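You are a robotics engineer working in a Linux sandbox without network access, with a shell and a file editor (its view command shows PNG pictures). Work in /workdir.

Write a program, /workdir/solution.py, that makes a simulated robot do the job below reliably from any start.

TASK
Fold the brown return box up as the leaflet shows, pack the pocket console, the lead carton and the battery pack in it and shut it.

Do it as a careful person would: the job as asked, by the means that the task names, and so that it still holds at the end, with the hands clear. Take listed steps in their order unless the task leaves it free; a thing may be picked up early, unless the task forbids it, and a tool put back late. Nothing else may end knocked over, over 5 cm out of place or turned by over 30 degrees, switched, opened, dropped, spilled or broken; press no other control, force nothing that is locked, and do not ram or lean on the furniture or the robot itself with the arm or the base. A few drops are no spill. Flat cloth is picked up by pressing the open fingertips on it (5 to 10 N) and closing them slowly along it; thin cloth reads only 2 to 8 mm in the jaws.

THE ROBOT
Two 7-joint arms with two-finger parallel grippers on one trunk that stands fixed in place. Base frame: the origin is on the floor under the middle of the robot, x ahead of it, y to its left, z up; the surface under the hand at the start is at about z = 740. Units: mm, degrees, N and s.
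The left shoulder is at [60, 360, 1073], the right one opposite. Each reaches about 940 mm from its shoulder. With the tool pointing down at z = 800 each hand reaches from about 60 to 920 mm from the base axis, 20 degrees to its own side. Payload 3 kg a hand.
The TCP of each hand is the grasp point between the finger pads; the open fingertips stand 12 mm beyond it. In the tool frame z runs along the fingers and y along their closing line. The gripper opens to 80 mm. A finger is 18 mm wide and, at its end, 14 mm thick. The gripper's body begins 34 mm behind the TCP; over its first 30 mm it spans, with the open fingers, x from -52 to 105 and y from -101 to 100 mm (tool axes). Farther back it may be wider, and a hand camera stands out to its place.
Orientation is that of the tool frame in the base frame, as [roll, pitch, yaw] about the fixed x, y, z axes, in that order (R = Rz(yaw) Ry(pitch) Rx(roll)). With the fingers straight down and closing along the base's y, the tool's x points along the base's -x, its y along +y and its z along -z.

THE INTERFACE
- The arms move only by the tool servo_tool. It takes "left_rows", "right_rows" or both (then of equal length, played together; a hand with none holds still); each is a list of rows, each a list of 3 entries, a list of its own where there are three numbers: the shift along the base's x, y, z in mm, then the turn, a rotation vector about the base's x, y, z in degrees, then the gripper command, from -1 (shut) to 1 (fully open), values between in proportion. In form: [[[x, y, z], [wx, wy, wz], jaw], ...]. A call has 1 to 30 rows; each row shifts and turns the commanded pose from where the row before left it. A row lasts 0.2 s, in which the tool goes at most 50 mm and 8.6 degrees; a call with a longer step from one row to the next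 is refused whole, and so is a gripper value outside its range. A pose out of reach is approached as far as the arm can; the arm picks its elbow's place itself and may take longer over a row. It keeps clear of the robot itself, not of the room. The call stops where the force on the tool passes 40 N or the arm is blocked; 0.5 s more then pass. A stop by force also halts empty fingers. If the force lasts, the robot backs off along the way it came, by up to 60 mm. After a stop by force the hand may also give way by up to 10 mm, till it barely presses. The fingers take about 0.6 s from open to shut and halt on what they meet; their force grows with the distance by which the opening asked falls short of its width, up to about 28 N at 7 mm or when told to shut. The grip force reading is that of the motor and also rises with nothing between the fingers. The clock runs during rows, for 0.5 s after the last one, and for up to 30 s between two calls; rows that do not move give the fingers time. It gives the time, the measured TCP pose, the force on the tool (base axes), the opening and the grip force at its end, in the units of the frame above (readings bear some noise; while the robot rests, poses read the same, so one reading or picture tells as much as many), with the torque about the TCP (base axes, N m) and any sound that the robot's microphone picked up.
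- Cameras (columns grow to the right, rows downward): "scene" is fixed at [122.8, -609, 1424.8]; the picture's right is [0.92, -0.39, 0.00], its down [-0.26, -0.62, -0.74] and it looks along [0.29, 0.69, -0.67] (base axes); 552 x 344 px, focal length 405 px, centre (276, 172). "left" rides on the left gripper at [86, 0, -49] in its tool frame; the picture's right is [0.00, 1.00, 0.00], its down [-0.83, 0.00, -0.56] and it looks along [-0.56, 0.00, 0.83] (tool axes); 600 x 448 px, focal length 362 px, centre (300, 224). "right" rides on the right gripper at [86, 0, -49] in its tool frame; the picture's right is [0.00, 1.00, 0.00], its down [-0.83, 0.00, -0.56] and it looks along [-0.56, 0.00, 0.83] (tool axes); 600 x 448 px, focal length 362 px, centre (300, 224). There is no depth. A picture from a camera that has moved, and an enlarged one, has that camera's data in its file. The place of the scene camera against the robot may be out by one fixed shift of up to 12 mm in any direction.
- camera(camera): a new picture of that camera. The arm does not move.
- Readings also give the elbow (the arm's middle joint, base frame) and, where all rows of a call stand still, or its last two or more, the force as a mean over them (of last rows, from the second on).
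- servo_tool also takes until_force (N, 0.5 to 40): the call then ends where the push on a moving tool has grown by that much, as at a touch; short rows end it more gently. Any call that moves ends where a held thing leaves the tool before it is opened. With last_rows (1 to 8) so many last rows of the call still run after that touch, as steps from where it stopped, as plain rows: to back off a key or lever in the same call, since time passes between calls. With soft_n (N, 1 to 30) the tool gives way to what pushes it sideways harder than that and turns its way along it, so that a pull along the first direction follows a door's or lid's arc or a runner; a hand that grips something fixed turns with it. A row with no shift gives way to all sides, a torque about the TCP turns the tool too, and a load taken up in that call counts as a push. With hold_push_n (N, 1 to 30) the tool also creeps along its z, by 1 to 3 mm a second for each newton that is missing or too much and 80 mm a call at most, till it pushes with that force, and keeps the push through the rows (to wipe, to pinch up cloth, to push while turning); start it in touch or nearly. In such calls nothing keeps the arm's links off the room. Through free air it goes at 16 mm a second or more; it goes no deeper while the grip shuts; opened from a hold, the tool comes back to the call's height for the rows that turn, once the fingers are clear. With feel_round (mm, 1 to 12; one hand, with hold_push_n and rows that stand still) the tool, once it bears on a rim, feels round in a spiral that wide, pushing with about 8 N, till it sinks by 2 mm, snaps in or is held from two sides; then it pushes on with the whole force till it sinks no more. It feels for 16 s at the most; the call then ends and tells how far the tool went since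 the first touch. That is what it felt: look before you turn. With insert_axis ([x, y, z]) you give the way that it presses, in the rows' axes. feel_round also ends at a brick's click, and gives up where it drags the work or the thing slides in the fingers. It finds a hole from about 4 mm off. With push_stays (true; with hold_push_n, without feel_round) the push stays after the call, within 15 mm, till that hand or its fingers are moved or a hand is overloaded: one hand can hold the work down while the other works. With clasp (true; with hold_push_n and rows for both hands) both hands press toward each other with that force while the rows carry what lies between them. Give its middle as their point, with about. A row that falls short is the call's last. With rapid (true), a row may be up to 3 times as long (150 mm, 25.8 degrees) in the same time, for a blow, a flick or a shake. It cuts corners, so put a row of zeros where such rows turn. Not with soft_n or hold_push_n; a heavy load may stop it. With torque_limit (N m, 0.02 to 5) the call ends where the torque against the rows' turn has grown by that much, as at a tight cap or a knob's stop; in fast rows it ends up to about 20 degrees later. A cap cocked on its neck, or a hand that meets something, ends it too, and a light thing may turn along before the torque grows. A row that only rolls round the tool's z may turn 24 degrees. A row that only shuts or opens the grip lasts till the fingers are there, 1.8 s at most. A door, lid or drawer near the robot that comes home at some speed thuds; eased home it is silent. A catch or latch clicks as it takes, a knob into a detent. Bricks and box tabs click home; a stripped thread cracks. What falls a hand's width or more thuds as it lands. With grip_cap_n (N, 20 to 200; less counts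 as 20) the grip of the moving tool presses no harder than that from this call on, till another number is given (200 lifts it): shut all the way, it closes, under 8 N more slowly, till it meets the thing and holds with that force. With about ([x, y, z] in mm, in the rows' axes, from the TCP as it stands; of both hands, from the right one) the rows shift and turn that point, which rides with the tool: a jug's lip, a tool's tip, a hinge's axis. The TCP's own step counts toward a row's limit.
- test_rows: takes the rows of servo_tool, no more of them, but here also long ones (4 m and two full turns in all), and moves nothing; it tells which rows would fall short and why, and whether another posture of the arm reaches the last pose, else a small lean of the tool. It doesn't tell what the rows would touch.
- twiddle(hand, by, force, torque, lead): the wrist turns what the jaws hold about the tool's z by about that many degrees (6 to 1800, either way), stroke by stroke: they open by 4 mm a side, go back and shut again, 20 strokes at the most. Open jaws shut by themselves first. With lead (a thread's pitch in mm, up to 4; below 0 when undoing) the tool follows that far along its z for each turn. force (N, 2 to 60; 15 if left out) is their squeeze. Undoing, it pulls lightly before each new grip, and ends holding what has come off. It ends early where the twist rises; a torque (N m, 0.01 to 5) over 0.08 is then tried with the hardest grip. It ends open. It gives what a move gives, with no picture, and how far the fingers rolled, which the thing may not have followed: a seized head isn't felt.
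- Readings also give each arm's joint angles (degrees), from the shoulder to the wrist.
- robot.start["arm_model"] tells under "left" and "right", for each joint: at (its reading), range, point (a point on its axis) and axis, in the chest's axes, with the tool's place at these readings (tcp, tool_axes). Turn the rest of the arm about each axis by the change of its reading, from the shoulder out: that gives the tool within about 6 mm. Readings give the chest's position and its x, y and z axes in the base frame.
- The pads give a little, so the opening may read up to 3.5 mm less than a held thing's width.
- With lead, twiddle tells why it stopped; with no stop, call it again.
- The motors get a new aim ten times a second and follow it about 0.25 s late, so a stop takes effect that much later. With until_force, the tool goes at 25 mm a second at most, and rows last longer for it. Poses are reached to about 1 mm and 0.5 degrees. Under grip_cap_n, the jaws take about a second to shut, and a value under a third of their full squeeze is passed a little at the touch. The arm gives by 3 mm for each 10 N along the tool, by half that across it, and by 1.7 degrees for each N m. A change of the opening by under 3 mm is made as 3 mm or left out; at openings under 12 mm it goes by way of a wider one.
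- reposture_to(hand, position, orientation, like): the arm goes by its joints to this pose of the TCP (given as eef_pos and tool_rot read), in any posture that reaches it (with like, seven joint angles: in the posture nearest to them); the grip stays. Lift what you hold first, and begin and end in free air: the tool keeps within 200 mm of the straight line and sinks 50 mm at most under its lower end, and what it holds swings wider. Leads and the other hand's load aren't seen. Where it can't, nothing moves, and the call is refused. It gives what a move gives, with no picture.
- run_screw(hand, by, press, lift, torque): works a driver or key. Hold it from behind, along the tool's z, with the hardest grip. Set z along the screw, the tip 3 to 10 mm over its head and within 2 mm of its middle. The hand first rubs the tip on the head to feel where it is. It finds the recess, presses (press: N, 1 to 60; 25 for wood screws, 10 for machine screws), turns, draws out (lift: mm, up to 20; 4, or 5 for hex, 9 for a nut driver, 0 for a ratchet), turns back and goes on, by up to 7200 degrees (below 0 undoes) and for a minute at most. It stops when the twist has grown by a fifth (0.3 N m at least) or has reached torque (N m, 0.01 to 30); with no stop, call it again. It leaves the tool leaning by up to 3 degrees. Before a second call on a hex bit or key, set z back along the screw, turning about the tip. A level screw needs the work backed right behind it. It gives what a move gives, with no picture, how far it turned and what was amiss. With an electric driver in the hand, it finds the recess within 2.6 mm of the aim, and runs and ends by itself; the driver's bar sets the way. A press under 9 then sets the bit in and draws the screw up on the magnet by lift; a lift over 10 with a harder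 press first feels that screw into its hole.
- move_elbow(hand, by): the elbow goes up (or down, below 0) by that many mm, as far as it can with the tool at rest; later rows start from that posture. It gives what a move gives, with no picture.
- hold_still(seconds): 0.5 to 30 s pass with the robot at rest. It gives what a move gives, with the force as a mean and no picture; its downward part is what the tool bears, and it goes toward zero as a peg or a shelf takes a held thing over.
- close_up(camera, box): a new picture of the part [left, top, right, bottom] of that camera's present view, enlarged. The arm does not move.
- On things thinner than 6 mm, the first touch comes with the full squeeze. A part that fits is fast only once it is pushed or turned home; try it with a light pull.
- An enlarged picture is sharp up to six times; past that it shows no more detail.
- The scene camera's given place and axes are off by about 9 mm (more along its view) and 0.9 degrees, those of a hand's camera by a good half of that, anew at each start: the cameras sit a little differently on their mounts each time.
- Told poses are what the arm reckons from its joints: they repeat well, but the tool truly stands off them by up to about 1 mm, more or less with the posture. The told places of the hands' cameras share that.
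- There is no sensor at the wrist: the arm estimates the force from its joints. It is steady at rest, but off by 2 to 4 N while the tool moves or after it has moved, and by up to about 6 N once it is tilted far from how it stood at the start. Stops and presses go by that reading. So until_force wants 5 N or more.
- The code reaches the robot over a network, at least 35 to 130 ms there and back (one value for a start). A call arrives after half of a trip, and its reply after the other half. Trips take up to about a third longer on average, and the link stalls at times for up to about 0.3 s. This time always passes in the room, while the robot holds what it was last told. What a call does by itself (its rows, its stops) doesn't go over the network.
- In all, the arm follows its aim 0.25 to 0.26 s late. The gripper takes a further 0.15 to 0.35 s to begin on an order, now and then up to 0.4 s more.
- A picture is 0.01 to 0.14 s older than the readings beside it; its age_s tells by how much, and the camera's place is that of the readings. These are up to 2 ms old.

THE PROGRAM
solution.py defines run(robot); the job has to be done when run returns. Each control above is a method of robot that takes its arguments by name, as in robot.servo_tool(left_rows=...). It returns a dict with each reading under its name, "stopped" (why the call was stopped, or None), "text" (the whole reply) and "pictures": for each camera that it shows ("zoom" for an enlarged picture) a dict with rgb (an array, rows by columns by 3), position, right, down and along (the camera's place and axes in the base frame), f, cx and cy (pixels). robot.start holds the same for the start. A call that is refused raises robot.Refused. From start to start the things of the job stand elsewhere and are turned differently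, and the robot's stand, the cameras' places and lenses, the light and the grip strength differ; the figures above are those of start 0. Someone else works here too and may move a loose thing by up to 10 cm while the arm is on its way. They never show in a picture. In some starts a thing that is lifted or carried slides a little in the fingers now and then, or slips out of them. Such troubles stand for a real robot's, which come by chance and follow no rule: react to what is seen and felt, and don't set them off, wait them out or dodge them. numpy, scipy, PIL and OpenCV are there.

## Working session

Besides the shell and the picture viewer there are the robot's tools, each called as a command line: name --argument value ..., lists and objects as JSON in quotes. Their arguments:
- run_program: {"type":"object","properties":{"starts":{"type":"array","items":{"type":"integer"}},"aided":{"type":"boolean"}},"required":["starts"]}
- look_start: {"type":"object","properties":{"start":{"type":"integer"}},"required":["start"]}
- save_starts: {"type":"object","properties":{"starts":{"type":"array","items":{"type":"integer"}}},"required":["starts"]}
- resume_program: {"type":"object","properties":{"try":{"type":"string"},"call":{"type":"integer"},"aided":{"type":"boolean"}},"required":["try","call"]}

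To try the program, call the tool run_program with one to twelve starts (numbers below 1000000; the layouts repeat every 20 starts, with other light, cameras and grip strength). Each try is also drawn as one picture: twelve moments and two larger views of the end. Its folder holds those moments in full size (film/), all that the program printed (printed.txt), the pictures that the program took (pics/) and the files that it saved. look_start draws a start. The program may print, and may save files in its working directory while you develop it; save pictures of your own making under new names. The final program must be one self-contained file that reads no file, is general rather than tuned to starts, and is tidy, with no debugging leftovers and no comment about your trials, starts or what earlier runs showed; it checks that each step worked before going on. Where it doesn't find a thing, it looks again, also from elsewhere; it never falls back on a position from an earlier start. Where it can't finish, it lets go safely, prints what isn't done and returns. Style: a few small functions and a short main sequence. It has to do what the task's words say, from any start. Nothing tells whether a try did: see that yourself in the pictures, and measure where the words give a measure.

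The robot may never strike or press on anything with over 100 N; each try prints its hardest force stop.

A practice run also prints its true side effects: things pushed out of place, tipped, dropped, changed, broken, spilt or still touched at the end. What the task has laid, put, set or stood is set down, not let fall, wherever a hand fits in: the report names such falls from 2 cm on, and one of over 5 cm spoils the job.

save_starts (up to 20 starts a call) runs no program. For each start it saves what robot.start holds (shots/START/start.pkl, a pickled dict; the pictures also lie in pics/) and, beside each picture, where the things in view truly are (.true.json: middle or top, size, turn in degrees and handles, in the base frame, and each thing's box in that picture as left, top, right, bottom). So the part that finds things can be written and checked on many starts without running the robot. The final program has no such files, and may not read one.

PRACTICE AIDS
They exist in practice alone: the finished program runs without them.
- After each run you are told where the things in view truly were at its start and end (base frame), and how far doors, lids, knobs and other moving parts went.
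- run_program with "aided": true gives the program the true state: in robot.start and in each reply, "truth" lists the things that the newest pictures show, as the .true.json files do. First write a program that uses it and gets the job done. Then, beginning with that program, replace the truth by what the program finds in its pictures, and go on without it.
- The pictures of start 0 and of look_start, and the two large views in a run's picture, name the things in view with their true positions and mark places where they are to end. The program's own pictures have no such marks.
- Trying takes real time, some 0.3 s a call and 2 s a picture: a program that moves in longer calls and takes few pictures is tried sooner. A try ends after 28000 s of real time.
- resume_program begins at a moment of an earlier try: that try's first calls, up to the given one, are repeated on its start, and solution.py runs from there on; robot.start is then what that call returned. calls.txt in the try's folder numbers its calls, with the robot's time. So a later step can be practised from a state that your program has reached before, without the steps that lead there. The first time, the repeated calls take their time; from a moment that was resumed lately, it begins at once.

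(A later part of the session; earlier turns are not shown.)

```bash
cd /workdir && cat src/e_folding.py
```

```text
# ---------------------------------------------------------------- folding

class Finger:
    """Poses of a hand that pushes a panel up about its crease, which lies at `at` and faces `out`."""

    def __init__(self, hand, at, out, length, R, part, gap=0, lowest=-5):
        self.hand, self.length, self.R, self.part, self.gap, self.lowest = hand, length, R, part, gap, lowest
        self.at, self.out = np.array([*at, 0]), np.array([*unit(out), 0])

    def pose(self, reach, height):
        return put(self.at + self.out * reach + [0, 0, max(height, self.lowest)], self.R, self.gap, self.part)

    def arc(self, angles, inset):
        radius = self.length - inset
        return [self.pose(radius * cos + 1.5 * sin, 1.5 + radius * sin - 1.5 * cos) for cos, sin in map(unit, angles)]


def touch_down(arms, finger, height):
    """Brings the fingertip down to the table, gently, a little way off the panel's edge."""
    arms.go(finger.hand, finger.pose(finger.length + 8, height + 5), mm=15)
    arms.go(finger.hand, finger.pose(finger.length + 7, height), mm=1.2)


def catch_edge(arms, finger, sink):
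    """Pushes a fingertip along the table against a flat panel's edge; gives how far it had to aim."""
    hand, length = finger.hand, finger.length
    arms.travel(**{hand: finger.pose(length + 8, 15)})
    touch_down(arms, finger, .5 - sink)
    arms.go(hand, finger.pose(length + 4, .5 - sink), mm=2)
    idle = arms.force(hand) @ finger.out
    for inset in range(5, 14, 2):
        arms.go(hand, finger.pose(length - inset, -sink), mm=3)
        if arms.force(hand) @ finger.out - idle > 7:
            break
    return inset


def pry_up(arms, finger, sink):
    """Lifts a flat panel by friction on its edge, then again from below, so that it stays ajar."""
    inset = catch_edge(arms, finger, sink)
    arms.go(finger.hand, *finger.arc(range(5, 41, 5), inset), mm=2.5)
    arms.go(finger.hand, finger.pose(finger.length + 8, 27), mm=10)
    touch_down(arms, finger, 1.5)
    arms.go(finger.hand, *finger.arc(range(2, 73, 10), 10), mm=5)
    arms.go(finger.hand, finger.pose(finger.length + 8, 42), mm=12)


def overbend(arms, finger, peak, seconds):
    """Folds a panel that is ajar far past upright and holds it there, against its spring."""
    arms.travel(**{finger.hand: finger.pose(finger.length + 11, 15)})
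    touch_down(arms, finger, 3)
    arms.go(finger.hand, *finger.arc(range(5, 136, 10), 9), mm=8)
    arms.go(finger.hand, *finger.arc([peak], 9), mm=2)
    arms.wait(seconds)
    arms.go(finger.hand, *finger.arc(range(140, 69, -10), 9), finger.pose(30, 100), mm=12)


class Pair:
    """The two side walls or the two lid wings: the left hand works the far one, the right the near."""

    def __init__(self, kind, crease, length, spots, pins, far_tip, good):
        self.crease, self.length, self.spots, self.pins, self.good = crease, length, spots, pins, good
        self.names = {"left": "far " + kind, "right": "near " + kind}
        far, near = ((crease, spots["left"]), 0, length), ((-crease, spots["right"]), 180, length)
        self.prying = {"left": Finger("left", *far, turn([0, 2.5, 0]) @ LEANING["left"], (-9, -40, 12), 80),
                       "right": Finger("right", *near, OUTWARD, (9, -14, 12))}
        self.bending = {"left": Finger("left", *far, *far_tip), "right": self.prying["right"]}

    def pinch(self, job, hand):
        spot = (SIDE[hand] * self.crease, self.spots[hand] + 10 * SIDE[hand], self.length - 11)
        grip = Pose(np.array(spot), tool(-90, 20 * (hand == "left")), 56)
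        job.arms.travel(height=88, **{hand: grip})
        if job.arms.grip(hand, 0) < 1:
            raise Trouble(f"the {self.names[hand]} is not in the jaws")
        job.arms.go(hand, shifted(grip, (0, 0, -5), 0), mm=3)

    def release(self, job, hand):
        job.arms.go(hand, shifted(job.arms.aimed(hand), (0, 0, 5)), mm=3)
        job.arms.grip(hand, 40)

    def stand_up(self, job, seconds):
        """Pries both panels up and overbends them till they stay upright. The other hand holds the box."""
        (low, high), peaks = self.good, dict.fromkeys(HANDS, 160)
        for attempt in range(9):
            angles = {hand: job.box.get(name, 0) for hand, name in self.names.items()}
            if all(low <= angle <= high for angle in angles.values()):
                return
            flat = [hand for hand in ("right", "left") if angles[hand] < 11]
            short = [hand for hand in HANDS if angles[hand] < low]
            hand = (flat + short + [max(angles, key=angles.get)])[0]
            other = OTHER[hand]
            with recovering(job):
                if angles[other] > 60:
                    self.pinch(job, other)
                else:
                    pin(job, other, *self.pins[other])
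                if flat:
                    pry_up(job.arms, self.prying[hand], .5 + .3 * max(attempt - 1, 0))
                elif short:
                    peaks[hand] += np.clip(low + 2 - angles[hand], 3, 8) * (angles[hand] > 60)
                    overbend(job.arms, self.bending[hand], peaks[hand], seconds)
                else:
                    self.pinch(job, hand)
                    self.release(job, hand)
                if angles[other] > 60:
                    self.release(job, other)
            job.look(*self.names.values(), v=self.spots["left"] / 2 + 60)
        raise Trouble("the panels do not stay upright")


def fold_sides(job):
    pins = {"left": (0, 20, LEANING["left"]), "right": (-55, -45, OUTWARD)}
    far_tip = tool(180, 20), (9, 0, 12), 20, 7.5
    Pair("side", 96.5, 51.5, {"left": 20, "right": -30}, pins, far_tip, good=(85, 92)).stand_up(job, 8)


def fold_ear(job, hand, name):
    """Takes an ear from above, twists it far inward and leaves it square to its side wall."""
    side, end = (1 if "far" in name else -1), (1 if "back" in name else -1)
    cos, sin = unit(job.box[name.split()[0] + " side"])
    up, inward = np.array([side * cos, 0, sin]), np.array([-side * sin, 0, cos])

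    def at(angle, gap=0):
        along = np.array([0, end * unit(angle)[0], 0]) + unit(angle)[1] * inward
        ahead = -along if name == "near back ear" else along
        R = np.column_stack([ahead, np.cross(-up, ahead), -up])
        return Pose(np.array([side * 96.5, end * 73, 1.5]) + 36.5 * up + 45 * along, R, gap)

    start = max(job.box.get(name, 0), 15)
    job.arms.travel(height=90, **{hand: at(start, 80)})
    if job.arms.grip(hand, 0) < 1:
        job.arms.grip(hand, 80)
        raise Trouble(f"the {name} is not in the jaws")
    job.arms.go(hand, *map(at, np.linspace(start, 145, 10)))
    job.arms.wait(4)
    job.arms.go(hand, *map(at, np.linspace(145, 86, 5)))
    job.arms.grip(hand, 24)
    job.box[name] = 84


def fold_ears(job):
    for hand, end, sides, spot in (("left", "back", ("far", "near"), (0, -155, tool(-90), 60)),
                                   ("right", "front", ("near", "far"), (0, 200, LEANING["left"]))):
        names = [f"{side} {end} ear" for side in sides]
        for attempt in range(4):
            open_ears = [name for name in names if job.box.get(name, 0) < 50]
            if not open_ears:
                break
            with recovering(job):
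                pin(job, OTHER[hand], *spot, force=12)
                for name in open_ears:
                    fold_ear(job, hand, name)
            job.look("near side", "far side", *names)
            job.box.update({name: min(job.box[name], 86) for name in names})
        else:
            raise Trouble(f"the {end} ears are not folded in")


STRIP = ("front", "top", "inner")
STRIP_FINGER = Finger("right", (-41, -76.5), -90, 109.5, tool(180, 4), (-9, 14, 12))


def behind_strip(angle, radius, roll=0, gap=0):
    """The back of the inner fingertip at an angle and radius about the front crease."""
    cos, sin = unit(angle)
    return put((-41, -76.5 - radius * cos, radius * sin), tool(180, 4, -roll), gap, (-9, gap / 2 + 14, 12))


def pry_strip(arms, sink):
    """Lifts the end of the strip that makes the front wall, so that it stays ajar."""
    radius = STRIP_FINGER.length - catch_edge(arms, STRIP_FINGER, sink)
    arms.go("right", *(behind_strip(angle, radius - less) for angle, less in (
        (5, 0), (10, 1), (15, 2), (20, 3), (30, 8), (36, 14), (40, 20))), mm=3.5)
    arms.wait(2)
    arms.go("right", STRIP_FINGER.pose(115, 50), mm=12)


def roll_strip(arms, curled):
    """Rolls the strip up and over the ears, till it hangs between the jaws."""
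    def pad(v, z, roll, gap):
        return put((-50, v, z), tool(180, 0, -roll), gap, (0, -gap / 2, 12))

    if curled:
        arms.travel(right=pad(-132, 26, 38, 80))
        arms.go("right", pad(-80, 34, 35, 60), mm=5)
    else:
        arms.travel(right=STRIP_FINGER.pose(117, 15))
        touch_down(arms, STRIP_FINGER, 3)
        arms.go("right", *(behind_strip(*stage) for stage in (
            (2, 100), (10, 97), (20, 94), (30, 90, 5, 12), (40, 88, 12, 24), (55, 86, 20, 36), (70, 84, 25, 42),
            (85, 83, 28, 50), (100, 83, 30, 56), (120, 83, 33, 56))), mm=6, deg=3)
    arms.go("right", pad(-79, 40, 33, 40), pad(-79, 45, 35, 26), mm=4)
    arms.go("right", pad(-79, 27, 35, 26), mm=3)
    arms.wait(4)
    arms.go("right", pad(-78, 30, 24, 36), pad(-78, 28, 8, 34), pad(-78, 20, 0, 34), mm=4, deg=3)
    arms.go("right", pad(-78, 20, 0, 22), mm=3)


def seat_tabs(arms):
    """Squeezes the doubled wall, rocks its tabs into their slots and presses them home with the palm."""
    def astride(height, gap, roll=0):
        return Pose(np.array([-50, -73, height]), tool(180, 0, roll), gap)

    for stroke in range(7):
        arms.go("right", astride(25, 0), mm=1.5)
        if not 6 < arms.grip("right", 0) < 18:
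            raise Trouble("the front wall is not doubled over")
        arms.go("right", astride(24, 0, 8), mm=1.5, deg=1.5)
        arms.grip("right", 17)
        arms.go("right", astride(25, 17), mm=4, deg=4)
        if stroke >= 2:
            arms.go("right", astride(20, 17), shifted(astride(9, 17), (0, 3, 0)), mm=1.5)
            arms.go("right", astride(26, 17), mm=4)
        if stroke >= 2 and arms.heard.count("click") >= 2:
            break
    arms.grip("right", 40)


def fold_front_wall(job):
    shapes = [dict(zip(STRIP, angles)) for angles in ((0, 0, 0), (3, 20, 8), (52, 55, 60), (90, 88, 92))]
    job.arms.heard = ""
    for attempt in range(6):
        angles = [job.box.get(name, 0) for name in STRIP]
        with recovering(job):
            pin(job, "left", 0, 66, tool(-90, 45), gap=28)
            if sum(angles) < 12:
                pry_strip(job.arms, .5 + .3 * attempt)
            else:
                roll_strip(job.arms, curled=angles[0] > 30)
                seat_tabs(job.arms)
        seated = job.arms.heard.count("click") >= 2
        job.look(*STRIP[:1 if seated else 3], shapes=shapes[3:] if seated else shapes)
        if seated and job.box["front"] > 82:
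            return
    raise Trouble("the front wall's tabs have not clicked home")


def fold_flap(job):
    def finger(roll=0):
        return Finger("left", (-26, 270.5), 90, 44, tool(180, 4, roll), (-9, -14, 12))

    for attempt in range(5):
        with recovering(job):
            pin(job, "right", 28, 195, LEANING["right"])
            if job.box.get("flap", 0) < 11:
                pry_up(job.arms, finger(), .5 + .3 * attempt)
            job.arms.travel(height=0, left=finger().pose(54, 60))
            touch_down(job.arms, finger(), 3)
            job.arms.go("left", *(finger(np.clip((angle - 55) / 2, 0, 20)).arc([angle], 7)[0] for angle in range(5, 116, 10)), mm=6)
            job.arms.go("left", finger(20).pose(40, 50), finger(20).pose(60, 120), mm=15)
        job.look("flap", v=200)
        if job.box["flap"] > 35:
            return
    raise Trouble("the lid's flap does not stay up")


def fold_wings(job):
    pins = {"left": (50, 232, tool(-90, 20), 30), "right": (-40, 180, tool(90, 40), 60)}
    far_tip = LEANING["left"], (-9, 14, 12)
    Pair("wing", 91.5, 44, {"left": 222, "right": 187}, pins, far_tip, good=(84, 97)).stand_up(job, 6)


def along_lid(back, lid, distance=143):
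    """The place (v, z) in the lid's card at a distance from its crease, for these two crease angles."""
    return np.array([76.5, 1.5]) + 51 * unit(back) + distance * unit(back + lid)


def fold_back_wall(job):
    """Swings lid and back wall upright by the flap, and lets them sink back to leave the box open."""
    def pinch(back, lid, roll, gap=0):
        return Pose(np.array([-20, *along_lid(back, lid) + 30 * unit(90 - roll)]), tool(180, 0, roll), gap)

    arms = job.arms
    for attempt in range(3):
        with recovering(job):
            back, lid = job.box.get("back", 0), job.box.get("lid", 0)
            astride = pinch(back, lid, 90 - back - lid - job.box["flap"], 28)._replace(R=tool(180, 0, 20 - back))
            pin(job, "right", -55, -51, tool(62, 45), gap=80, top=54)
            arms.travel(height=astride.p[2] + 90, left=shifted(astride, (0, 12, 30)))
            arms.go("left", astride, pinch(back, lid, 22 - back)._replace(gap=28), mm=10)
            if arms.grip("left", 0) < 1:
                raise Trouble("the flap is not in the jaws")
            swing = [pinch(angle, min(angle / 4, 8), max(22 - .55 * angle, -12)) for angle in np.linspace(back + 5, 85, 12)]
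            arms.go("left", *swing[:-2], mm=10, deg=4)
            with suppress(Trouble):
                arms.go("left", *swing[-2:], mm=10, deg=4)
            arms.wait(5)
            arms.go("left", *(pinch(angle, 4, max(22 - .6 * angle, -12)) for angle in (70, 60, 50)), mm=15, deg=5)
            arms.grip("left", 40)
            arms.go("left", shifted(arms.aimed("left"), (0, 0, 60)))
            job.box.update(back=30, lid=18, flap=40)
        job.look("back", "lid", "flap", v=170)
        if job.box["back"] > 15 and job.box["back"] + job.box["lid"] > 30:
            return
    raise Trouble("the back wall is not creased")
```

```bash
cd /workdir && cat src/f_packing.py src/g_main.py harness.py solution.py build.sh l ll pm
```

```text
# ---------------------------------------------------------------- packing

Item = namedtuple("Item", "name size tint slot squeeze")
ITEMS = [Item("pocket console", (112, 54, 18), "purple", (-38, 2, 270), 200),
         Item("lead carton", (85, 42, 20), "orange", (39, 28, 180), 20),
         Item("battery pack", (58, 44, 17), "teal", (37, -29, 270), 200)]
TIP_HEIGHT = 6.5


def item_solids(item, state):
    length, width, height = item.size
    floor = state.get("floor", 0)
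    return [to_base(place_of(state), block((-length / 2, length / 2), (-width / 2, width / 2), (floor, floor + height)))]


def locate(job, item, shot):
    """The item's place, and the height of what it lies on, if the shot shows it."""
    def solids_of(state):
        return item_solids(item, state)

    ground = shot.shows("mat", "board", "card")
    thing = 1 - ground * (shot.light > .36 * np.median(shot.light[ground > 0]))
    foreign = shot.shows(*{"purple", "orange", "teal", "yellow", "red"} - {item.tint})
    gain = shot.from_above(3 * shot.shows(item.tint) + 1.5 * thing - 1 - 2 * foreign, item.size[2] + 4)
    state, score = best_match(gain, solids_of, {}, range(0, 180, 6))
    spot = to_base(place_of(state), (0, 0, 0))
    on_card = (abs(to_frame(job.arms.place, spot)[:2]) < 90).all()
    state["floor"] = 3 if on_card else 8 * (job.room_at("board", [spot]).item() < 0)
    looks, ranges = [(cv2.blur(thing, (3, 3)), thing, 1 - thing)], dict(x=10, y=10, yaw=8)
    state, support = fit([shot], looks, solids_of, settle([shot], looks, solids_of, [state], ranges), ranges)
    return state if score > .8 and support > 15 else None


def find(job, item):
    """Looks for the item on the order board, then around the box, then all over the table."""
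    board = GRID.reshape(-1, 2)[job.room["board"].argmin()]
    beside = [job.arms.place[:2] + (0, y) for y in (-100, 150)]
    for spot in (board, *beside, (480, -320), (700, -250), (700, 50)):
        hand = "left" if spot[1] > 150 else "right"
        with recovering(job):
            shot, = job.shoot_from(**{hand: view(to_frame(job.arms.place, (*spot, TABLE)), tilt=20)})
            state = locate(job, item, shot)
            if state:
                return state
    raise Trouble(f"the {item.name} is not found")


def pick(job, item, state):
    """Takes the item across its width, after a last look from just above it. Gives the pose of the grasp."""
    arms, width = job.arms, item.size[1]
    for approach in range(4):
        middle = to_frame(arms.place, to_base(place_of(state), (0, 0, state["floor"] + TIP_HEIGHT)))
        heading = 135 + (state["yaw"] - arms.place[2] - 135) % 180
        grasp = put(middle, tool(heading), width + (10 if state["floor"] == 3 else 18))
        if approach and np.linalg.norm(grasp.p[:2] - arms.at("right").p[:2]) < 10:
            break
        arms.travel(height=130, right=raised(grasp, 85))
        state = locate(job, item, job.shoot("right")) or find(job, item)
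    arms.go("right", raised(grasp, 48), mm=15)
    if not arms.go("right", grasp, mm=5, until_force=9):
        raise Trouble(f"the fingers met something beside the {item.name}")
    if abs(arms.grip("right", 0, grip_cap_n=item.squeeze) - width + 1) > 4:
        raise Trouble(f"the {item.name} is not in the jaws")
    return grasp


def set_down(arms, item, pose):
    """Carries the item over a pose and lowers it. Lets go only if it has come down onto that floor."""
    arms.travel(height=84, carrying=True, right=raised(shifted(pose, gap=0), 84))
    if arms.opening("right") < item.size[1] - 8:
        raise Trouble(f"the {item.name} has slipped out")
    arms.go("right", shifted(pose, (0, 0, -2), 0), mm=5, carrying=True, until_force=8)
    if arms.at("right").p[2] > pose.p[2] + 12:
        return False
    arms.grip("right", item.size[1] + 8, grip_cap_n=200)
    arms.go("right", raised(arms.aimed("right"), 84), mm=12)
    return True


def is_packed(job, item, shot):
    state = locate(job, item, shot)
    corners = state and to_frame(job.arms.place, item_solids(item, state)[0][0])
    return bool(state) and (abs(corners[:, :2] - (0, 4)) < (88, 67)).all()


def pack(job):
    for attempt in range(9):
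        shot = job.look(v=30)[0]
        missing = [item for item in ITEMS if not is_packed(job, item, shot)]
        if not missing:
            return
        item = missing[0]
        state = find(job, item)
        with recovering(job):
            grasp = pick(job, item, state)
            if not set_down(job.arms, item, put((*item.slot[:2], 3 + TIP_HEIGHT), tool(item.slot[2]), 0)):
                set_down(job.arms, item, grasp)
    raise Trouble("not all three things lie in the box")


# ---------------------------------------------------------------- shutting

def on_lid(back, lid, distance, roll, gap=0):
    """The left hand with the back of a fingertip on the outer face of the lid."""
    return put((-10, *along_lid(back, lid, distance) + 1.5 * unit(back + lid - 90)), tool(180, 0, roll), gap, (0, -14 - gap / 2, 12))


def over_hinge(ajar):
    """The left hand's open fingers on the back wall and on the lid, which they keep so far ajar."""
    cos, sin = unit(ajar)
    roll = ajar + np.degrees(np.arcsin((1.5 - 1.5 * sin + 10.5 * cos) / 80))
    return put((-10, 78, 42), tool(180, 0, roll), 80, (0, 40, 12))


def in_front(v, z, lean=55, edge=9):
    return put((10, v, z), tool(90, lean), 60, (edge, 0, 12))


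def on_flap(lid, flap, distance):
    angle = 90 + lid + flap
    return in_front(*along_lid(90, lid) + distance * unit(angle) + 1.5 * unit(angle - 90))


def swing_lid_over(job):
    """Pushes lid and back wall up from behind, till the left hand holds the lid ajar over the box."""
    arms, back, lid = job.arms, job.box["back"], job.box["lid"]
    pin(job, "right", 10, -73, tool(90, 70), gap=60, top=54)
    stages = [(back - 4, lid, 62)] * int(back + lid < 95)
    stages += [stage for stage in ((40, 22, 58), (52, 28, 52)) if sum(stage[:2]) > back + lid] + [(64, 36, 45)]
    first, *rest = [raised(on_lid(back, lid, 126, roll), 90) for back, lid, roll in stages]
    arms.travel(height=260, left=shifted(first, (0, 57, 40)))
    arms.go("left", first, mm=25)
    arms.go("left", *rest, mm=8, deg=3)
    arms.go("left", *(on_lid(64, 36, distance, 45, gap) for distance, gap in ((120, 20), (112, 40), (100, 60), (85, 80), (72, 80))), mm=5)
    arms.go("left", *(on_lid(back, lid, 80, roll, 80) for back, lid, roll in (
        (78, 36, 44), (90, 38, 42), (91, 48, 38), (91, 58, 35))), over_hinge(27), mm=5, deg=3)


def tuck_flap(arms):
    """Bends the flap under with the right hand and lowers the lid, so that the flap goes in behind the front wall."""
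    arms.go("right", in_front(-76, 60, 70, -9), in_front(-125, 62, 70, -9), in_front(-125, 135), in_front(-85, 135), mm=30, deg=6)
    arms.go("right", on_flap(63, 45, 16), *(on_flap(63, flap, 24) for flap in (70, 90, 108)), mm=6)
    for lid, flap, distance in ((68, 108, 26), (73, 106, 22), (77, 103, 15)):
        arms.move(mm=4, deg=1, left=[over_hinge(90 - lid)], right=[on_flap(lid, flap, distance)])
    arms.go("right", shifted(arms.aimed("right"), (0, -15, 3)), in_front(-110, 90), mm=5)


def press_lid(arms):
    arms.go("left", *map(over_hinge, (8, 4, 1, -2)), mm=3, deg=1)
    arms.go("left", over_hinge(10), mm=4, deg=2)
    arms.go("left", *(shifted(arms.aimed("left"), by) for by in ((0, 10, 5), (0, 15, 110))), mm=10)


def lid_slope(job, shots):
    """How far the lid stands ajar: the slope at which its print looks alike in both shots."""
    def likeness(ajar):
        u, way = np.meshgrid(np.arange(-80, 80, 2.), np.arange(20, 135, 2.))
        v, z = np.moveaxis(along_lid(job.box["back"], 0, 0) + (0, 1.5) + way[..., None] * unit(180 - ajar), -1, 0)
        faces = [sample(shot.light, shot.pixels(to_base(job.arms.place, np.dstack([u, v, z])))) for shot in shots]
        return np.corrcoef([(face - cv2.blur(face, (15, 15))).ravel() for face in faces])[0, 1]

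    best, ajar = max((likeness(ajar), ajar) for ajar in range(-6, 40))
    return ajar if best > .4 else 90


def shut(job):
    shapes = [dict(back=back, lid=lid, flap=flap) for back, lid, flap in ((89, 91, 88), (70, 55, 60), (45, 35, 55))]
    ajar = 90
    for attempt in range(4):
        with recovering(job):
            if ajar > 13:
                swing_lid_over(job)
                tuck_flap(job.arms)
            else:
                job.arms.travel(height=170, left=shifted(over_hinge(16), (0, 10, 5)))
            press_lid(job.arms)
        ajar = lid_slope(job, job.look("back", "lid", v=20, shapes=shapes))
        if ajar < 3 and job.box["back"] > 82:
            return
    raise Trouble("the lid does not stay shut")


# ---------------------------------------------------------------- the job

@contextmanager
def recovering(job):
    """Lets go if the attempt inside fails, so that the caller can look and try again."""
    try:
        yield
    except Trouble as trouble:
        print("Looking again:", trouble)
        let_go(job)


def let_go(job):
    """Eases the jaws open and takes the hands up and apart, the higher one first."""
    arms = job.arms
    for hand in sorted(HANDS, key=lambda hand: -arms.at(hand).p[2]):
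        with suppress(Trouble):
            if arms.aim[hand].gap == 0 and arms.opening(hand) > 1:
                arms.grip(hand, min(arms.opening(hand) + 12, 80))
        with suppress(Trouble):
            up = raised(shifted(arms.aimed(hand), (0, 0, 50)), 150)
            arms.go(hand, up, mm=15)
            arms.go(hand, shifted(up, (0, SIDE[hand] * 100, 30)))


STEPS = [
    ("find the box", Job.survey),
    ("make room for the tray", lambda job: make_room(job, TRAY_NEEDS, slide_blank)),
    ("fold the sides up", fold_sides),
    ("fold the ears in", fold_ears),
    ("fold the front wall", fold_front_wall),
    ("make room for the lid", lambda job: make_room(job, LID_NEEDS, slide_tray)),
    ("crease the flap", fold_flap),
    ("crease the wings", fold_wings),
    ("fold the back wall", fold_back_wall),
    ("pack the console, the carton and the battery", pack),
    ("shut the lid", shut),
]


def run(robot):
    job = Job(robot)
    for number, (_, step) in enumerate(STEPS):
        try:
            step(job)
        except (Trouble, robot.Refused) as trouble:
            let_go(job)
            print(f"Stopped: {trouble}. Not done:", ", ".join(name for name, _ in STEPS[number:]))
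            return
    print("The box is folded, packed and shut.")
"""Development wrapper: logs estimates against the truth, checks clearances, saves the job for resuming."""
import re,sys,pickle,time,itertools,traceback,os
import numpy as np, prog
from prog import *
np.set_printoptions(precision=1,suppress=True,linewidth=200)
def log(*a):
    with open('log.txt','a') as f: print(*a,file=f)
NAMES={'left side':'near side','right side':'far side','left front ear':'near front ear','right front ear':'far front ear','left back ear':'near back ear','right back ear':'far back ear','front wall':'front','wall top':'top','inner wall':'inner','back wall':'back','lid':'lid','left lid wing':'near wing','right lid wing':'far wing','lid flap':'flap'}
ABBR={v:(''.join(w[0] for w in v.split()) if ' ' in v else v) for v in NAMES.values()}
BOXES=[((-10,10),None,(-34,12)),((-21,21),(-102,102),(-100,-34)),((-52,-21),(-18,18),(-85,-47)),((70,108),(-18,18),(-100,-52)),((-45,45),(-45,45),(-260,-100))]
def boxes(gap): return [np.array([x,y or (-gap/2-20,gap/2+20),z],float) for x,y,z in BOXES]
def cloud(gap): return np.concatenate([np.array(list(itertools.product(*[np.linspace(a,b,int((b-a)/15)+2) for a,b in B]))) for B in boxes(gap)])
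CL=cloud(40); LOW=np.concatenate([list(itertools.product(*B)) for B in boxes(0)[1:]])
def apart(a,b):
    q=(CL@a.R.T+a.p-b.p)@b.R
    return min(np.linalg.norm(np.maximum(np.maximum(B[:,0]-q,q-B[:,1]),0),axis=1).min() for B in boxes(b.gap))
class Proxy:
    def __init__(s,robot,first=0): s._r=robot; s.n=first; s.T={}; s.seen=set(); s.start=robot.start; s.Refused=robot.Refused; s.t=0; s.note(robot.start); s.job=None; s.trace=False; s.peak=0
    def note(s,r):
        if isinstance(r,dict):
            for t in r.get('truth',[]): s.T[t['name']]=t; s.seen.add(t['name'])
            s.t=r.get('time_s',s.t)
    def __getattr__(s,name):
        f=getattr(s._r,name)
        def call(**kw):
            s.n+=1; r=f(**kw); s.note(r)
            if name!='camera' and 'left_force' in r:
                s.peak=max(s.peak,*(np.linalg.norm(r[h+'_force']) for h in HANDS))
                if r.get('stopped') or 'out of reach' in r['text'] or r.get('heard'):
                    txt=' '.join(l for l in r['text'].split('\n') if 'out of reach' in l or not l.startswith(('left','right','chest','time_s','stops so far')))
                    for x,y in ((r'stopped in row \d+ \((.)\w+ hand\): ',r'\1:'),(r'the force on the tool passed its limit at (\d+) N \(.*?\)',r'JOLT\1'),(r'; the commanded pose.*',''),('the held thing left the tool','left-tool'),('the force on the tool changed by as much as was asked','touch'),(r' hand out of reach, approached as far as the arm can: rows? [-\d, ]*',' SHORT ')): txt=re.sub(x,y,txt)
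                    if 'touch' not in txt and not('left-tool' in txt and 'roll_strip' in where()): log(f' #{s.n}',txt[:130],where())
                    if 'out of reach' in r['text']: log(' J',I(r['left_joint angles']),I(r['right_joint angles']))
            return r
        return call
def where(): return '<'+'/'.join(f'{f.name}:{f.lineno}' for f in traceback.extract_stack() if f.filename.endswith('prog.py') and f.name not in('move','go','run','<lambda>','travel','shoot_from','recovering','stand_up') and not f.name.startswith('fold_') or f.name in('fold_ear','fold_back_wall','fold_flap'))+'>'
LAST={}; CLOSE=[-1]
def angles(P,est=None,changed=False):
    out=[]
    for k,v in NAMES.items():
        t=P.T.get('brown return box '+k); seen='brown return box '+k in P.seen
        e=est.get(v,0) if est else 0
        if seen:
            same=abs(LAST.get(k,0)-t['now'])<2
            if same and (changed or (est and (abs(e-t['now'])<4 or ' ear' in v or v in('top','inner')))): continue
            LAST[k]=t['now']
        if seen and (changed or abs(t['now'])>1.5 or abs(e)>1.5) and not(' ear' in v and est and (t['now']<5 or 78<t['now']<92)): out.append(f"{ABBR[v]}={t['now']:.0f}"+(f"({e:.0f})" if est and abs(e-t['now'])>2.5 else ''))
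    return ' '.join(out)
def I(x): return '('+','.join(f'{v:.0f}' for v in x)+')'
def peek(job,tag,cam='scene'):
    P=job.robot; P.seen=set(); P.camera(camera=cam); a=job.arms; b=P.T.get('brown return box')
    log(f'#{P.n} {tag}',*[f'{h[0]}:{I(a.at(h).p)} F{I(a.force(h))} o{a.opening(h):.0f}' for h in HANDS if a.at(h).p[2]<228],angles(P,None,True),b and I(to_frame(a.place,b['centre'])[:2]))
_rows=Arms.rows
def rows(self,hand,poses):
    self.pending=getattr(self,'pending',{}); self.pending[hand]=[self.aim[hand]]+list(poses); return _rows(self,hand,poses)
Arms.rows=rows
_note=Arms.note
def note(self,reply):
    pend=getattr(self,'pending',{}); self.pending={}
    if pend:
        n=len(next(iter(pend.values()))); L,R=[pend.get(h,[self.aim[h]]*n) for h in HANDS]
        d=min((apart(l,r) for l,r in list(zip(L,R))[::-2] if np.linalg.norm(l.p-r.p)<330),default=99)
        z=min((LOW@p.R.T+p.p)[:,2].min()-TABLE for ps in pend.values() for p in ps)
        if d<CLOSE[0] or z<5: log(f'  #{self.robot.n} CLOSE hands {d:.0f} table {z:.0f}',where())
    _note(self,reply)
Arms.note=note
_look=Job.look
def report(job,tag):
    P=job.robot; b=P.T.get('brown return box')
    e=(place_of(job.box)-[*b['centre'][:2],b['yaw']]) if b else [0]; e=f' err{e}' if np.abs(e).max()>1.7 else ''
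    log(f'#{P.n} t{P.t:.0f} {tag} {I(place_of(job.box))}{e} F{P.peak:.0f}',angles(P,job.box) if b else {ABBR[k]:round(v) for k,v in job.box.items() if k in ABBR}); P.peak=0
def look(job,*a,**k):
    job.robot.seen=set()
    try: return _look(job,*a,**k)
    finally: report(job,' look')
Job.look=look
TROUBLES=[0,4]
def _print(*a):
    log('PRINT',' '.join(map(str,a))[:90]); TROUBLES[0]+=1
    if TROUBLES[0]>=TROUBLES[1]: raise SystemExit
prog.print=_print
def watch(*names,cam='scene'):
    """peek after these functions of the program"""
    for name in names:
        def wrap(f,name=name):
            def g(*a,**k):
                r=f(*a,**k); peek(JOB[0],name+(f' -> {r}' if r is not None else ''),cam); return r
            return g
        setattr(prog,name,wrap(getattr(prog,name)))
JOB=[None]
def play(robot,first=0,last=99,resume=None,before=None):
    P=Proxy(robot); job=None
    if resume:
        saved=pickle.load(open(f'/workdir/runs/{resume}/job{first}.pkl','rb')); P.n=saved.pop('n'); aim=saved.pop('aim'); P.start=saved.pop('start')
        job=Job(P); job.__dict__.update(saved); job.arms.wait(.5); job.arms.aim=aim; job.arms.place=place_of(job.box)
    else: job=Job(P)
    JOB[0]=job
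    if before: before(job)
    for k,(name,step) in list(enumerate(STEPS))[first:last]:
        pickle.dump({**{a:b for a,b in job.__dict__.items() if a not in('robot','arms')},'n':P.n,'aim':job.arms.aim,'start':{a:b for a,b in P.start.items() if a not in('pictures','truth')}},open(f'job{k}.pkl','wb'))
        log(f'== {k} {name} from call {P.n}')
        try: step(job)
        except (Trouble,robot.Refused) as e: log('FAILED',e); return job
        except SystemExit: peek(job,'gave up'); return job
        if k==0: report(job,'survey')
    k=min(last,len(STEPS)); pickle.dump({**{a:b for a,b in job.__dict__.items() if a not in('robot','arms')},'n':P.n,'aim':job.arms.aim,'start':{a:b for a,b in P.start.items() if a not in('pictures','truth')}},open(f'job{k}.pkl','wb'))
    log(f'== {k} end at call {P.n}'); return job

def trace(*names,cam='scene'):
    """peek after every arm call made directly by these functions"""
    for m in ('go','move','grip','wait','travel'):
        def wrap(f,m=m):
            def g(self,*a,**k):
                r=f(self,*a,**k); fr=sys._getframe(1)
                if fr.f_code.co_name in names: peek(JOB[0],f'{fr.f_code.co_name}:{fr.f_lineno}',cam)
                return r
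            return g
        setattr(Arms,m,wrap(getattr(Arms,m)))

def fine(job,tag,*keys):
    P=job.robot; P.seen=set(); P.camera(camera='scene'); a=job.arms; inv={v:k for k,v in NAMES.items()}
    log(tag,'r',a.at('right').p,I(a.force('right')),a.opening('right'),a.now['right_finger_force'],[P.T['brown return box '+inv[k]]['now'] if 'brown return box '+inv[k] in P.seen else None for k in keys])

_trim=Arms.trim
def trim(self,carrying=False,**goals):
    if TRIM[0]: log(f'  #{self.robot.n} trim',*[f'{h[0]}{self.at(h).p-g.p} {np.linalg.norm(turn_between(g.R,self.at(h).R)):.1f}' for h,g in goals.items()])
    _trim(self,carrying,**goals)
Arms.trim=trim; TRIM=[0]

_locate=prog.locate
def locate(job,item,shot):
    st=_locate(job,item,shot); t=job.robot.T.get(item.name)
    if LOCATE[0] or not st and shot.picture['position'][2]<TABLE+200:
        log(f'  #{job.robot.n} locate {item.name[:7]}',st and (I(to_frame(job.arms.place,to_base(place_of(st),(0,0,0)))[:2]),round(st['yaw']-job.arms.place[2]),st['floor']),
            st and t and np.array([st['x']-t['centre'][0],st['y']-t['centre'][1],wrap(st['yaw']-t['yaw'],180)]))
    return st
prog.locate=locate; LOCATE=[0]
import sys; sys.path.insert(0,'/workdir')
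from harness import *
import harness
def run(robot):
    K=('front','top','inner')
    def test(job):
        a=job.arms; job.look(*K)
        pin(job, "left", 0, 66, tool(-90, 45), gap=28); log(a.force('left'))
        roll_strip(a,False); fine(job,'rolled',*K); log('call',job.robot.n)
        def astride(height, gap, roll=0): return Pose(np.array([-50, -73, height]), tool(180, 0, roll), gap)
        for stroke in range(3):
            a.go("right", astride(25, 0), mm=1.5); a.grip('right',0); fine(job,'sq',*K)
            a.go("right", astride(24, 0, 8), mm=1.5, deg=1.5); fine(job,' roll',*K)
            a.grip("right", 17); fine(job,' open',*K)
            a.go("right", astride(25, 17), mm=4, deg=4)
        for z in (20,14,9):
            a.go("right", shifted(astride(z, 17), (0, 3*(20-z)/11, 0)), mm=1.5); fine(job,f'palm{z}',*K)
        a.go("right", astride(26, 17), mm=4); fine(job,'up',*K); log(a.force('left'))
    play(robot,4,4,'081_start1',test)
#!/bin/bash
cd /workdir && cat src/[a-z]_*.py > prog.py
#!/bin/bash
d=$(ls -d /workdir/runs/* | tail -1); echo $d; cut -c1-${1:-220} $d/log.txt | head -${2:-60}
#!/bin/bash
# logs of the newest batch, one line a step
n=$(ls /workdir/runs | tail -1 | cut -d_ -f1)
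for d in $(ls -d /workdir/runs/* | tail -${1:-1}); do echo "#### $(basename $d)"; sed 's/ look / /; s/^== \([0-9]*\) .* call /\n=\1 @/' $d/log.txt | cut -c1-${2:-170} | tr '\n' '|' | sed 's/||/\n/g'; echo; grep -A12 Traceback $d/printed.txt | tail -6; done
#!/bin/bash
# montage of the last N pictures of the newest run
d=$(ls -d /workdir/runs/* | tail -1); python3 /workdir/tmp/mont.py /workdir/tmp/m.png ${2:-2} ${3:-1} $(ls $d/pics/*.png | tail -${1:-4})
```

```bash
cd /workdir && cat src/c_seeing.py; ls runs | tail -15; ls tmp
```

```text
# ---------------------------------------------------------------- seeing

# log(R / G) and log(B / G), less those of the green mat
TINTS = {"mat": (0, 0), "grey": (.24, .12), "card": (.44, -.16), "board": (.01, .3), "purple": (.38, .8),
         "orange": (.83, -.62), "teal": (-.45, .14), "yellow": (.42, -.8), "red": (1, -.05)}
CELL = 3.0
GRID = np.stack(np.meshgrid(np.arange(60, 1020, CELL), np.arange(-720, 840, CELL)), -1)


def sample(image, pixels):
    x, y = np.moveaxis(pixels.astype("f4"), -1, 0)
    return cv2.remap(image.astype("f4"), np.atleast_2d(x), np.atleast_2d(y), cv2.INTER_LINEAR)


def painted(shape, outlines):
    mask = np.zeros(shape, "u1")
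    for outline in outlines:
        hull = cv2.convexHull(np.clip(outline, -5e3, 5e3).reshape(-1, 2).astype("f4"))
        cv2.fillConvexPoly(mask, np.round(hull * 8).astype("i4"), 1, shift=3)
    return mask


class Shot:
    """A picture of a hand's camera. Its mount (turn and shift against the told place) is shared."""

    def __init__(self, picture, mount):
        self.picture, self.mount = picture, mount
        self.axes = np.array([picture[key] for key in ("right", "down", "along")]).T
        rgb = cv2.GaussianBlur(picture["rgb"].astype("f4"), (0, 0), .8) + 4
        self.light, self.tint = rgb.max(-1), np.log(rgb[..., [0, 2]] / rgb[..., 1:2])

    def greens(self):
        return self.tint[(self.tint.sum(-1) < -.22) & (self.light > 35)]

    def sort_tints(self, mat):
        self.tint -= mat
        self.kind = np.argmin([((self.tint - np.float32(tint)) ** 2).sum(-1) for tint in TINTS.values()], 0)
        self.kind[self.light < 22] = -1

    def shows(self, *kinds):
        return np.isin(self.kind, [list(TINTS).index(kind) for kind in kinds]).astype("f4")

    def pixels(self, points):
        seen = ((points - self.picture["position"]) @ self.axes - self.mount[3:]) @ turn(self.mount[:3])
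        centre = np.array([self.picture["cx"], self.picture["cy"]]) - .5
        return self.picture["f"] * seen[..., :2] / np.maximum(seen[..., 2:], 20) + centre

    def from_above(self, image, height=0):
        return sample(image, self.pixels(np.dstack([GRID, np.full(GRID.shape[:2], TABLE + height)])))

    def silhouette(self, solids):
        return painted(self.light.shape, map(self.pixels, solids))

    def rim(self, solids):
        """Points along the outline of the solids: their weights on the corners, pixels and normals."""
        corners = self.pixels(np.concatenate([solid.reshape(-1, 3) for solid in solids]))
        weights, normals, first = [], [], 0
        for solid in solids:
            own = corners[first:first + solid.size // 3].astype("f4")
            hull = first + cv2.convexHull(own, returnPoints=False)[:, 0]
            first += len(own)
            for a, b in zip(hull, np.roll(hull, -1)):
                along = corners[b] - corners[a]
                length = np.linalg.norm(along)
                for t in np.arange(3, min(length, 1500) - 2, 5) / max(length, 1):
                    weights.append(np.bincount([a, b], [1 - t, t], len(corners)))
                    normals.append([along[1] / length, -along[0] / length])
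        weights, normals = np.reshape(weights, (-1, len(corners))), np.reshape(normals, (-1, 2))
        pixels = self.pixels(weights @ np.concatenate([solid.reshape(-1, 3) for solid in solids]))
        keep = ((pixels > 6) & (pixels < np.array(self.light.shape[::-1]) - 7)).all(1)
        if keep.any():
            keep &= sample(self.silhouette(solids), pixels[:, None] + normals[:, None] * [[2.5], [5]]).max(1) < .3
        return weights[keep], pixels[keep], normals[keep]

    def edges(self, solids, look, span):
        """The edges found within span pixels of that outline: weights, pixels and normals."""
        weights, pixels, normals = self.rim(solids)
        if not len(pixels):
            return weights, pixels, normals
        steps = np.arange(-span - 3, span + 3.1, .5)
        lines = pixels[:, None] + normals[:, None] * steps[:, None]
        level, inside, outside = (sample(image, lines) for image in look)
        drop = (level[:, 4:-8] - level[:, 8:-4]) * (inside[:, :-12] > .6) * (outside[:, 12:] > .6)
        best = np.argmax(drop * np.exp(-(steps[6:-6] / span) ** 2 / 2), 1)
        near = np.maximum(drop - drop[np.arange(len(best)), best, None] / 2, 0) * (abs(np.arange(drop.shape[1]) - best[:, None]) < 6)
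        found = near.max(1) > .07
        offsets = near[found] @ steps[6:-6] / near[found].sum(1)
        return weights[found], pixels[found] + normals[found] * offsets[:, None], normals[found]


def view(target, heading=180, tilt=10, distance=370, gap=0):
    """The pose in which the hand's camera looks at a target, tilted from straight down."""
    R = tool(heading, 34 - tilt)
    return put(np.array(target) - distance * R @ [-.56, 0, .83], R, gap, (86, 0, -49))


def table_map(shots, *kinds, height=0):
    return np.max([shot.from_above(shot.shows(*kinds), height) for shot in shots], 0)


def card_look(shot):
    """A level that drops at the edge of card, what counts as inside and what as outside."""
    card = shot.shows("card")
    return shot.tint[..., 0] - .6 * shot.tint[..., 1], card, shot.shows("mat", "board") * ~ndimage.binary_fill_holes(card)


def settle(shots, looks, solids_of, states, ranges):
    """Coarse fit: takes the likeliest state and tries each entry over its range for the best silhouette."""
    gains = [inside - outside for _, inside, outside in looks]

    def cover(trial):
        solids = solids_of(trial)
        return sum(float((shot.silhouette(solids) * gain).sum()) for shot, gain in zip(shots, gains))

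    state = max(states, key=cover)
    for scale in (1, .25):
        for key, reach in ranges.items():
            values = state[key] + np.linspace(-1, 1, 9 if key in PLACE else 21) * reach * scale
            trials = [dict(state, **{key: value}) for value in (values if key in PLACE else np.unique(values.clip(0, 115)))]
            state = max(trials, key=lambda trial: cover(trial) - 30 * abs(trial[key] - state[key]) / reach)
    return state


def fit(shots, looks, solids_of, state, ranges, mounts=()):
    """Fine fit of the state, and of the camera mounts if given, to the edges in the shots."""
    keys = list(ranges)
    start = np.concatenate([[state[key] for key in keys], *(0 * mount for mount in mounts)])
    slack = np.concatenate([list(ranges.values()), *([.3, .3, .3, 2, 2, 2] for _ in mounts)])
    values = np.concatenate([start[:len(keys)], *mounts])
    limit = slack * np.where(np.arange(len(slack)) < len(keys), 1, 20)

    def solids_at(values):
        for mount, part in zip(mounts, values[len(keys):].reshape(-1, 6)):
            mount[:] = part
        return solids_of(dict(state, **dict(zip(keys, values))))

    def misses(values):
        corners = np.concatenate([solid.reshape(-1, 3) for solid in solids_at(values)])
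        return np.concatenate([((shot.pixels(weights @ corners) - pixels) * normals).sum(1)
                               for shot, (weights, pixels, normals) in zip(shots, edges)] + [(values - start) / slack])

    for span in (14, 7, 4, 3):
        edges = [shot.edges(solids_at(values), look, span) for shot, look in zip(shots, looks)]
        values = optimize.least_squares(misses, values, loss="cauchy", f_scale=span / 5, x_scale=slack, max_nfev=8,
                                        bounds=(start - limit, start + limit)).x
    support = np.sum(abs(misses(values)[:-len(values)]) < 1.5)
    return dict(state, **dict(zip(keys, values))), support


def best_match(gain, solids_of, state, yaws):
    """The state, moved to the place where the solids' footprint gathers most of a map of gains."""
    results = []
    for yaw in yaws:
        outlines = [solid[..., :2] / CELL for solid in solids_of(dict(state, x=0, y=0, yaw=yaw))]
        radius = int(max(abs(outline).max() for outline in outlines)) + 2
        template = painted((2 * radius + 1,) * 2, [outline + radius for outline in outlines]).astype("f4")
        scores = cv2.filter2D(gain, -1, template, borderType=cv2.BORDER_CONSTANT)
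        cell = np.unravel_index(scores.argmax(), scores.shape)
        results.append((scores[cell] / template.sum(), *GRID[cell], yaw))
    score, *place = max(results)
    return dict(state, **dict(zip(PLACE, place))), score


071_start36
072_start36
073_start36
074_start36
075_start36
076_start36
077_start36
078_start36
079_start36
080_start36
081_start0
081_start1
081_start2
081_start3
082_start1
c1.py
c2.py
col.py
geo.py
kin.py
kin2.py
lay.py
lay2.py
m.png
m2.png
mont.py
o.png
ortho.py
ov.py
prof.py
scenes0.png
scenes1.png
t.py
v1.py
v2.py
v3.py
```

```bash
cd /workdir && ./l 200 40; ls runs/082_start1 runs/082_start1/pics | head -60; tail -30 runs/082_start1/calls.txt | cut -c1-150
```

```text
/workdir/runs/082_start1
#150 t339  look (446,37,-3) F4 ns=85 fs=91 top=31(16)
[-6.6  2.4 25.5]
rolled r [-50.3 -66.6  32.7] (1,1,-0) 22.8 4.5 [88.5, 70.2, 89.2]
call 167
sq r [-50.2 -72.2  31.5] (-5,1,14) 9.4 17.8 [90.0, 69.7, 110.3]
 roll r [-49.8 -71.8  30.9] (-4,-4,18) 10.8 21.0 [90.5, 70.4, 109.7]
 open r [-50.3 -71.5  30.9] (1,3,-1) 17.8 0.9 [89.5, 67.1, 106.3]
sq r [-49.4 -72.8  24.7] (-1,2,-0) 9.1 25.0 [90.0, 69.9, 110.2]
 roll r [-49.5 -72.6  25.2] (0,-1,1) 10.5 25.2 [90.5, 71.0, 109.2]
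 open r [-50.2 -73.1  24.4] (0,-1,0) 17.1 1.1 [89.8, 67.9, 109.3]
sq r [-49.9 -72.9  24.6] (2,-1,-2) 9.1 25.2 [90.1, 68.0, 112.0]
 roll r [-49.6 -72.9  24.8] (-3,2,-1) 10.5 25.2 [90.4, 69.5, 110.6]
 open r [-50.  -72.1  24.9] (-1,2,-1) 17.8 0.8 [89.7, 66.7, 108.3]
palm20 r [-49.9 -72.5  22.4] (-1,1,7) 17.8 0.6 [89.5, 68.0, 105.8]
palm14 r [-49.6 -71.5  22. ] (-5,-5,22) 17.5 0.0 [90.1, 70.4, 102.9]
palm9 r [-49.4 -71.   22.2] (-8,-10,35) 17.5 0.1 [90.5, 69.8, 103.5]
up r [-50.  -73.   25.1] (0,3,-3) 17.8 1.4 [89.5, 69.7, 104.4]
[-0.2  0.9 24. ]
== 4 end at call 199
runs/082_start1:
calls.txt
film
film.png
job4.pkl
log.txt
pics
printed.txt
solution.py

runs/082_start1/pics:
196_right.json
196_right.png
202_left.json
202_left.png
203_right.json
203_right.png
222_scene.json
222_scene.png
225_scene.json
225_scene.png
227_scene.json
227_scene.png
229_scene.json
229_scene.png
233_scene.json
233_scene.png
235_scene.json
235_scene.png
237_scene.json
237_scene.png
241_scene.json
241_scene.png
243_scene.json
243_scene.png
245_scene.json
245_scene.png
248_scene.json
248_scene.png
250_scene.json
250_scene.png
252_scene.json
252_scene.png
254_scene.json
254_scene.png
187 380.0 s camera
188 381.8 s servo_tool
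189 381.9 s camera
190 383.9 s servo_tool
191 384.0 s camera
192 385.2 s servo_tool
193 386.3 s servo_tool
194 387.1 s servo_tool
195 387.2 s camera
196 389.0 s servo_tool
197 389.1 s camera
198 390.6 s servo_tool
199 390.8 s camera
200 392.0 s servo_tool
201 393.0 s servo_tool
202 393.9 s servo_tool
203 393.9 s camera
204 395.8 s servo_tool
205 395.9 s camera
206 397.8 s servo_tool
207 397.9 s camera
208 399.1 s servo_tool
209 400.6 s servo_tool
210 400.9 s camera
211 402.5 s servo_tool
212 402.6 s camera
213 404.0 s servo_tool
214 404.1 s camera
215 405.8 s servo_tool
216 405.9 s camera
```

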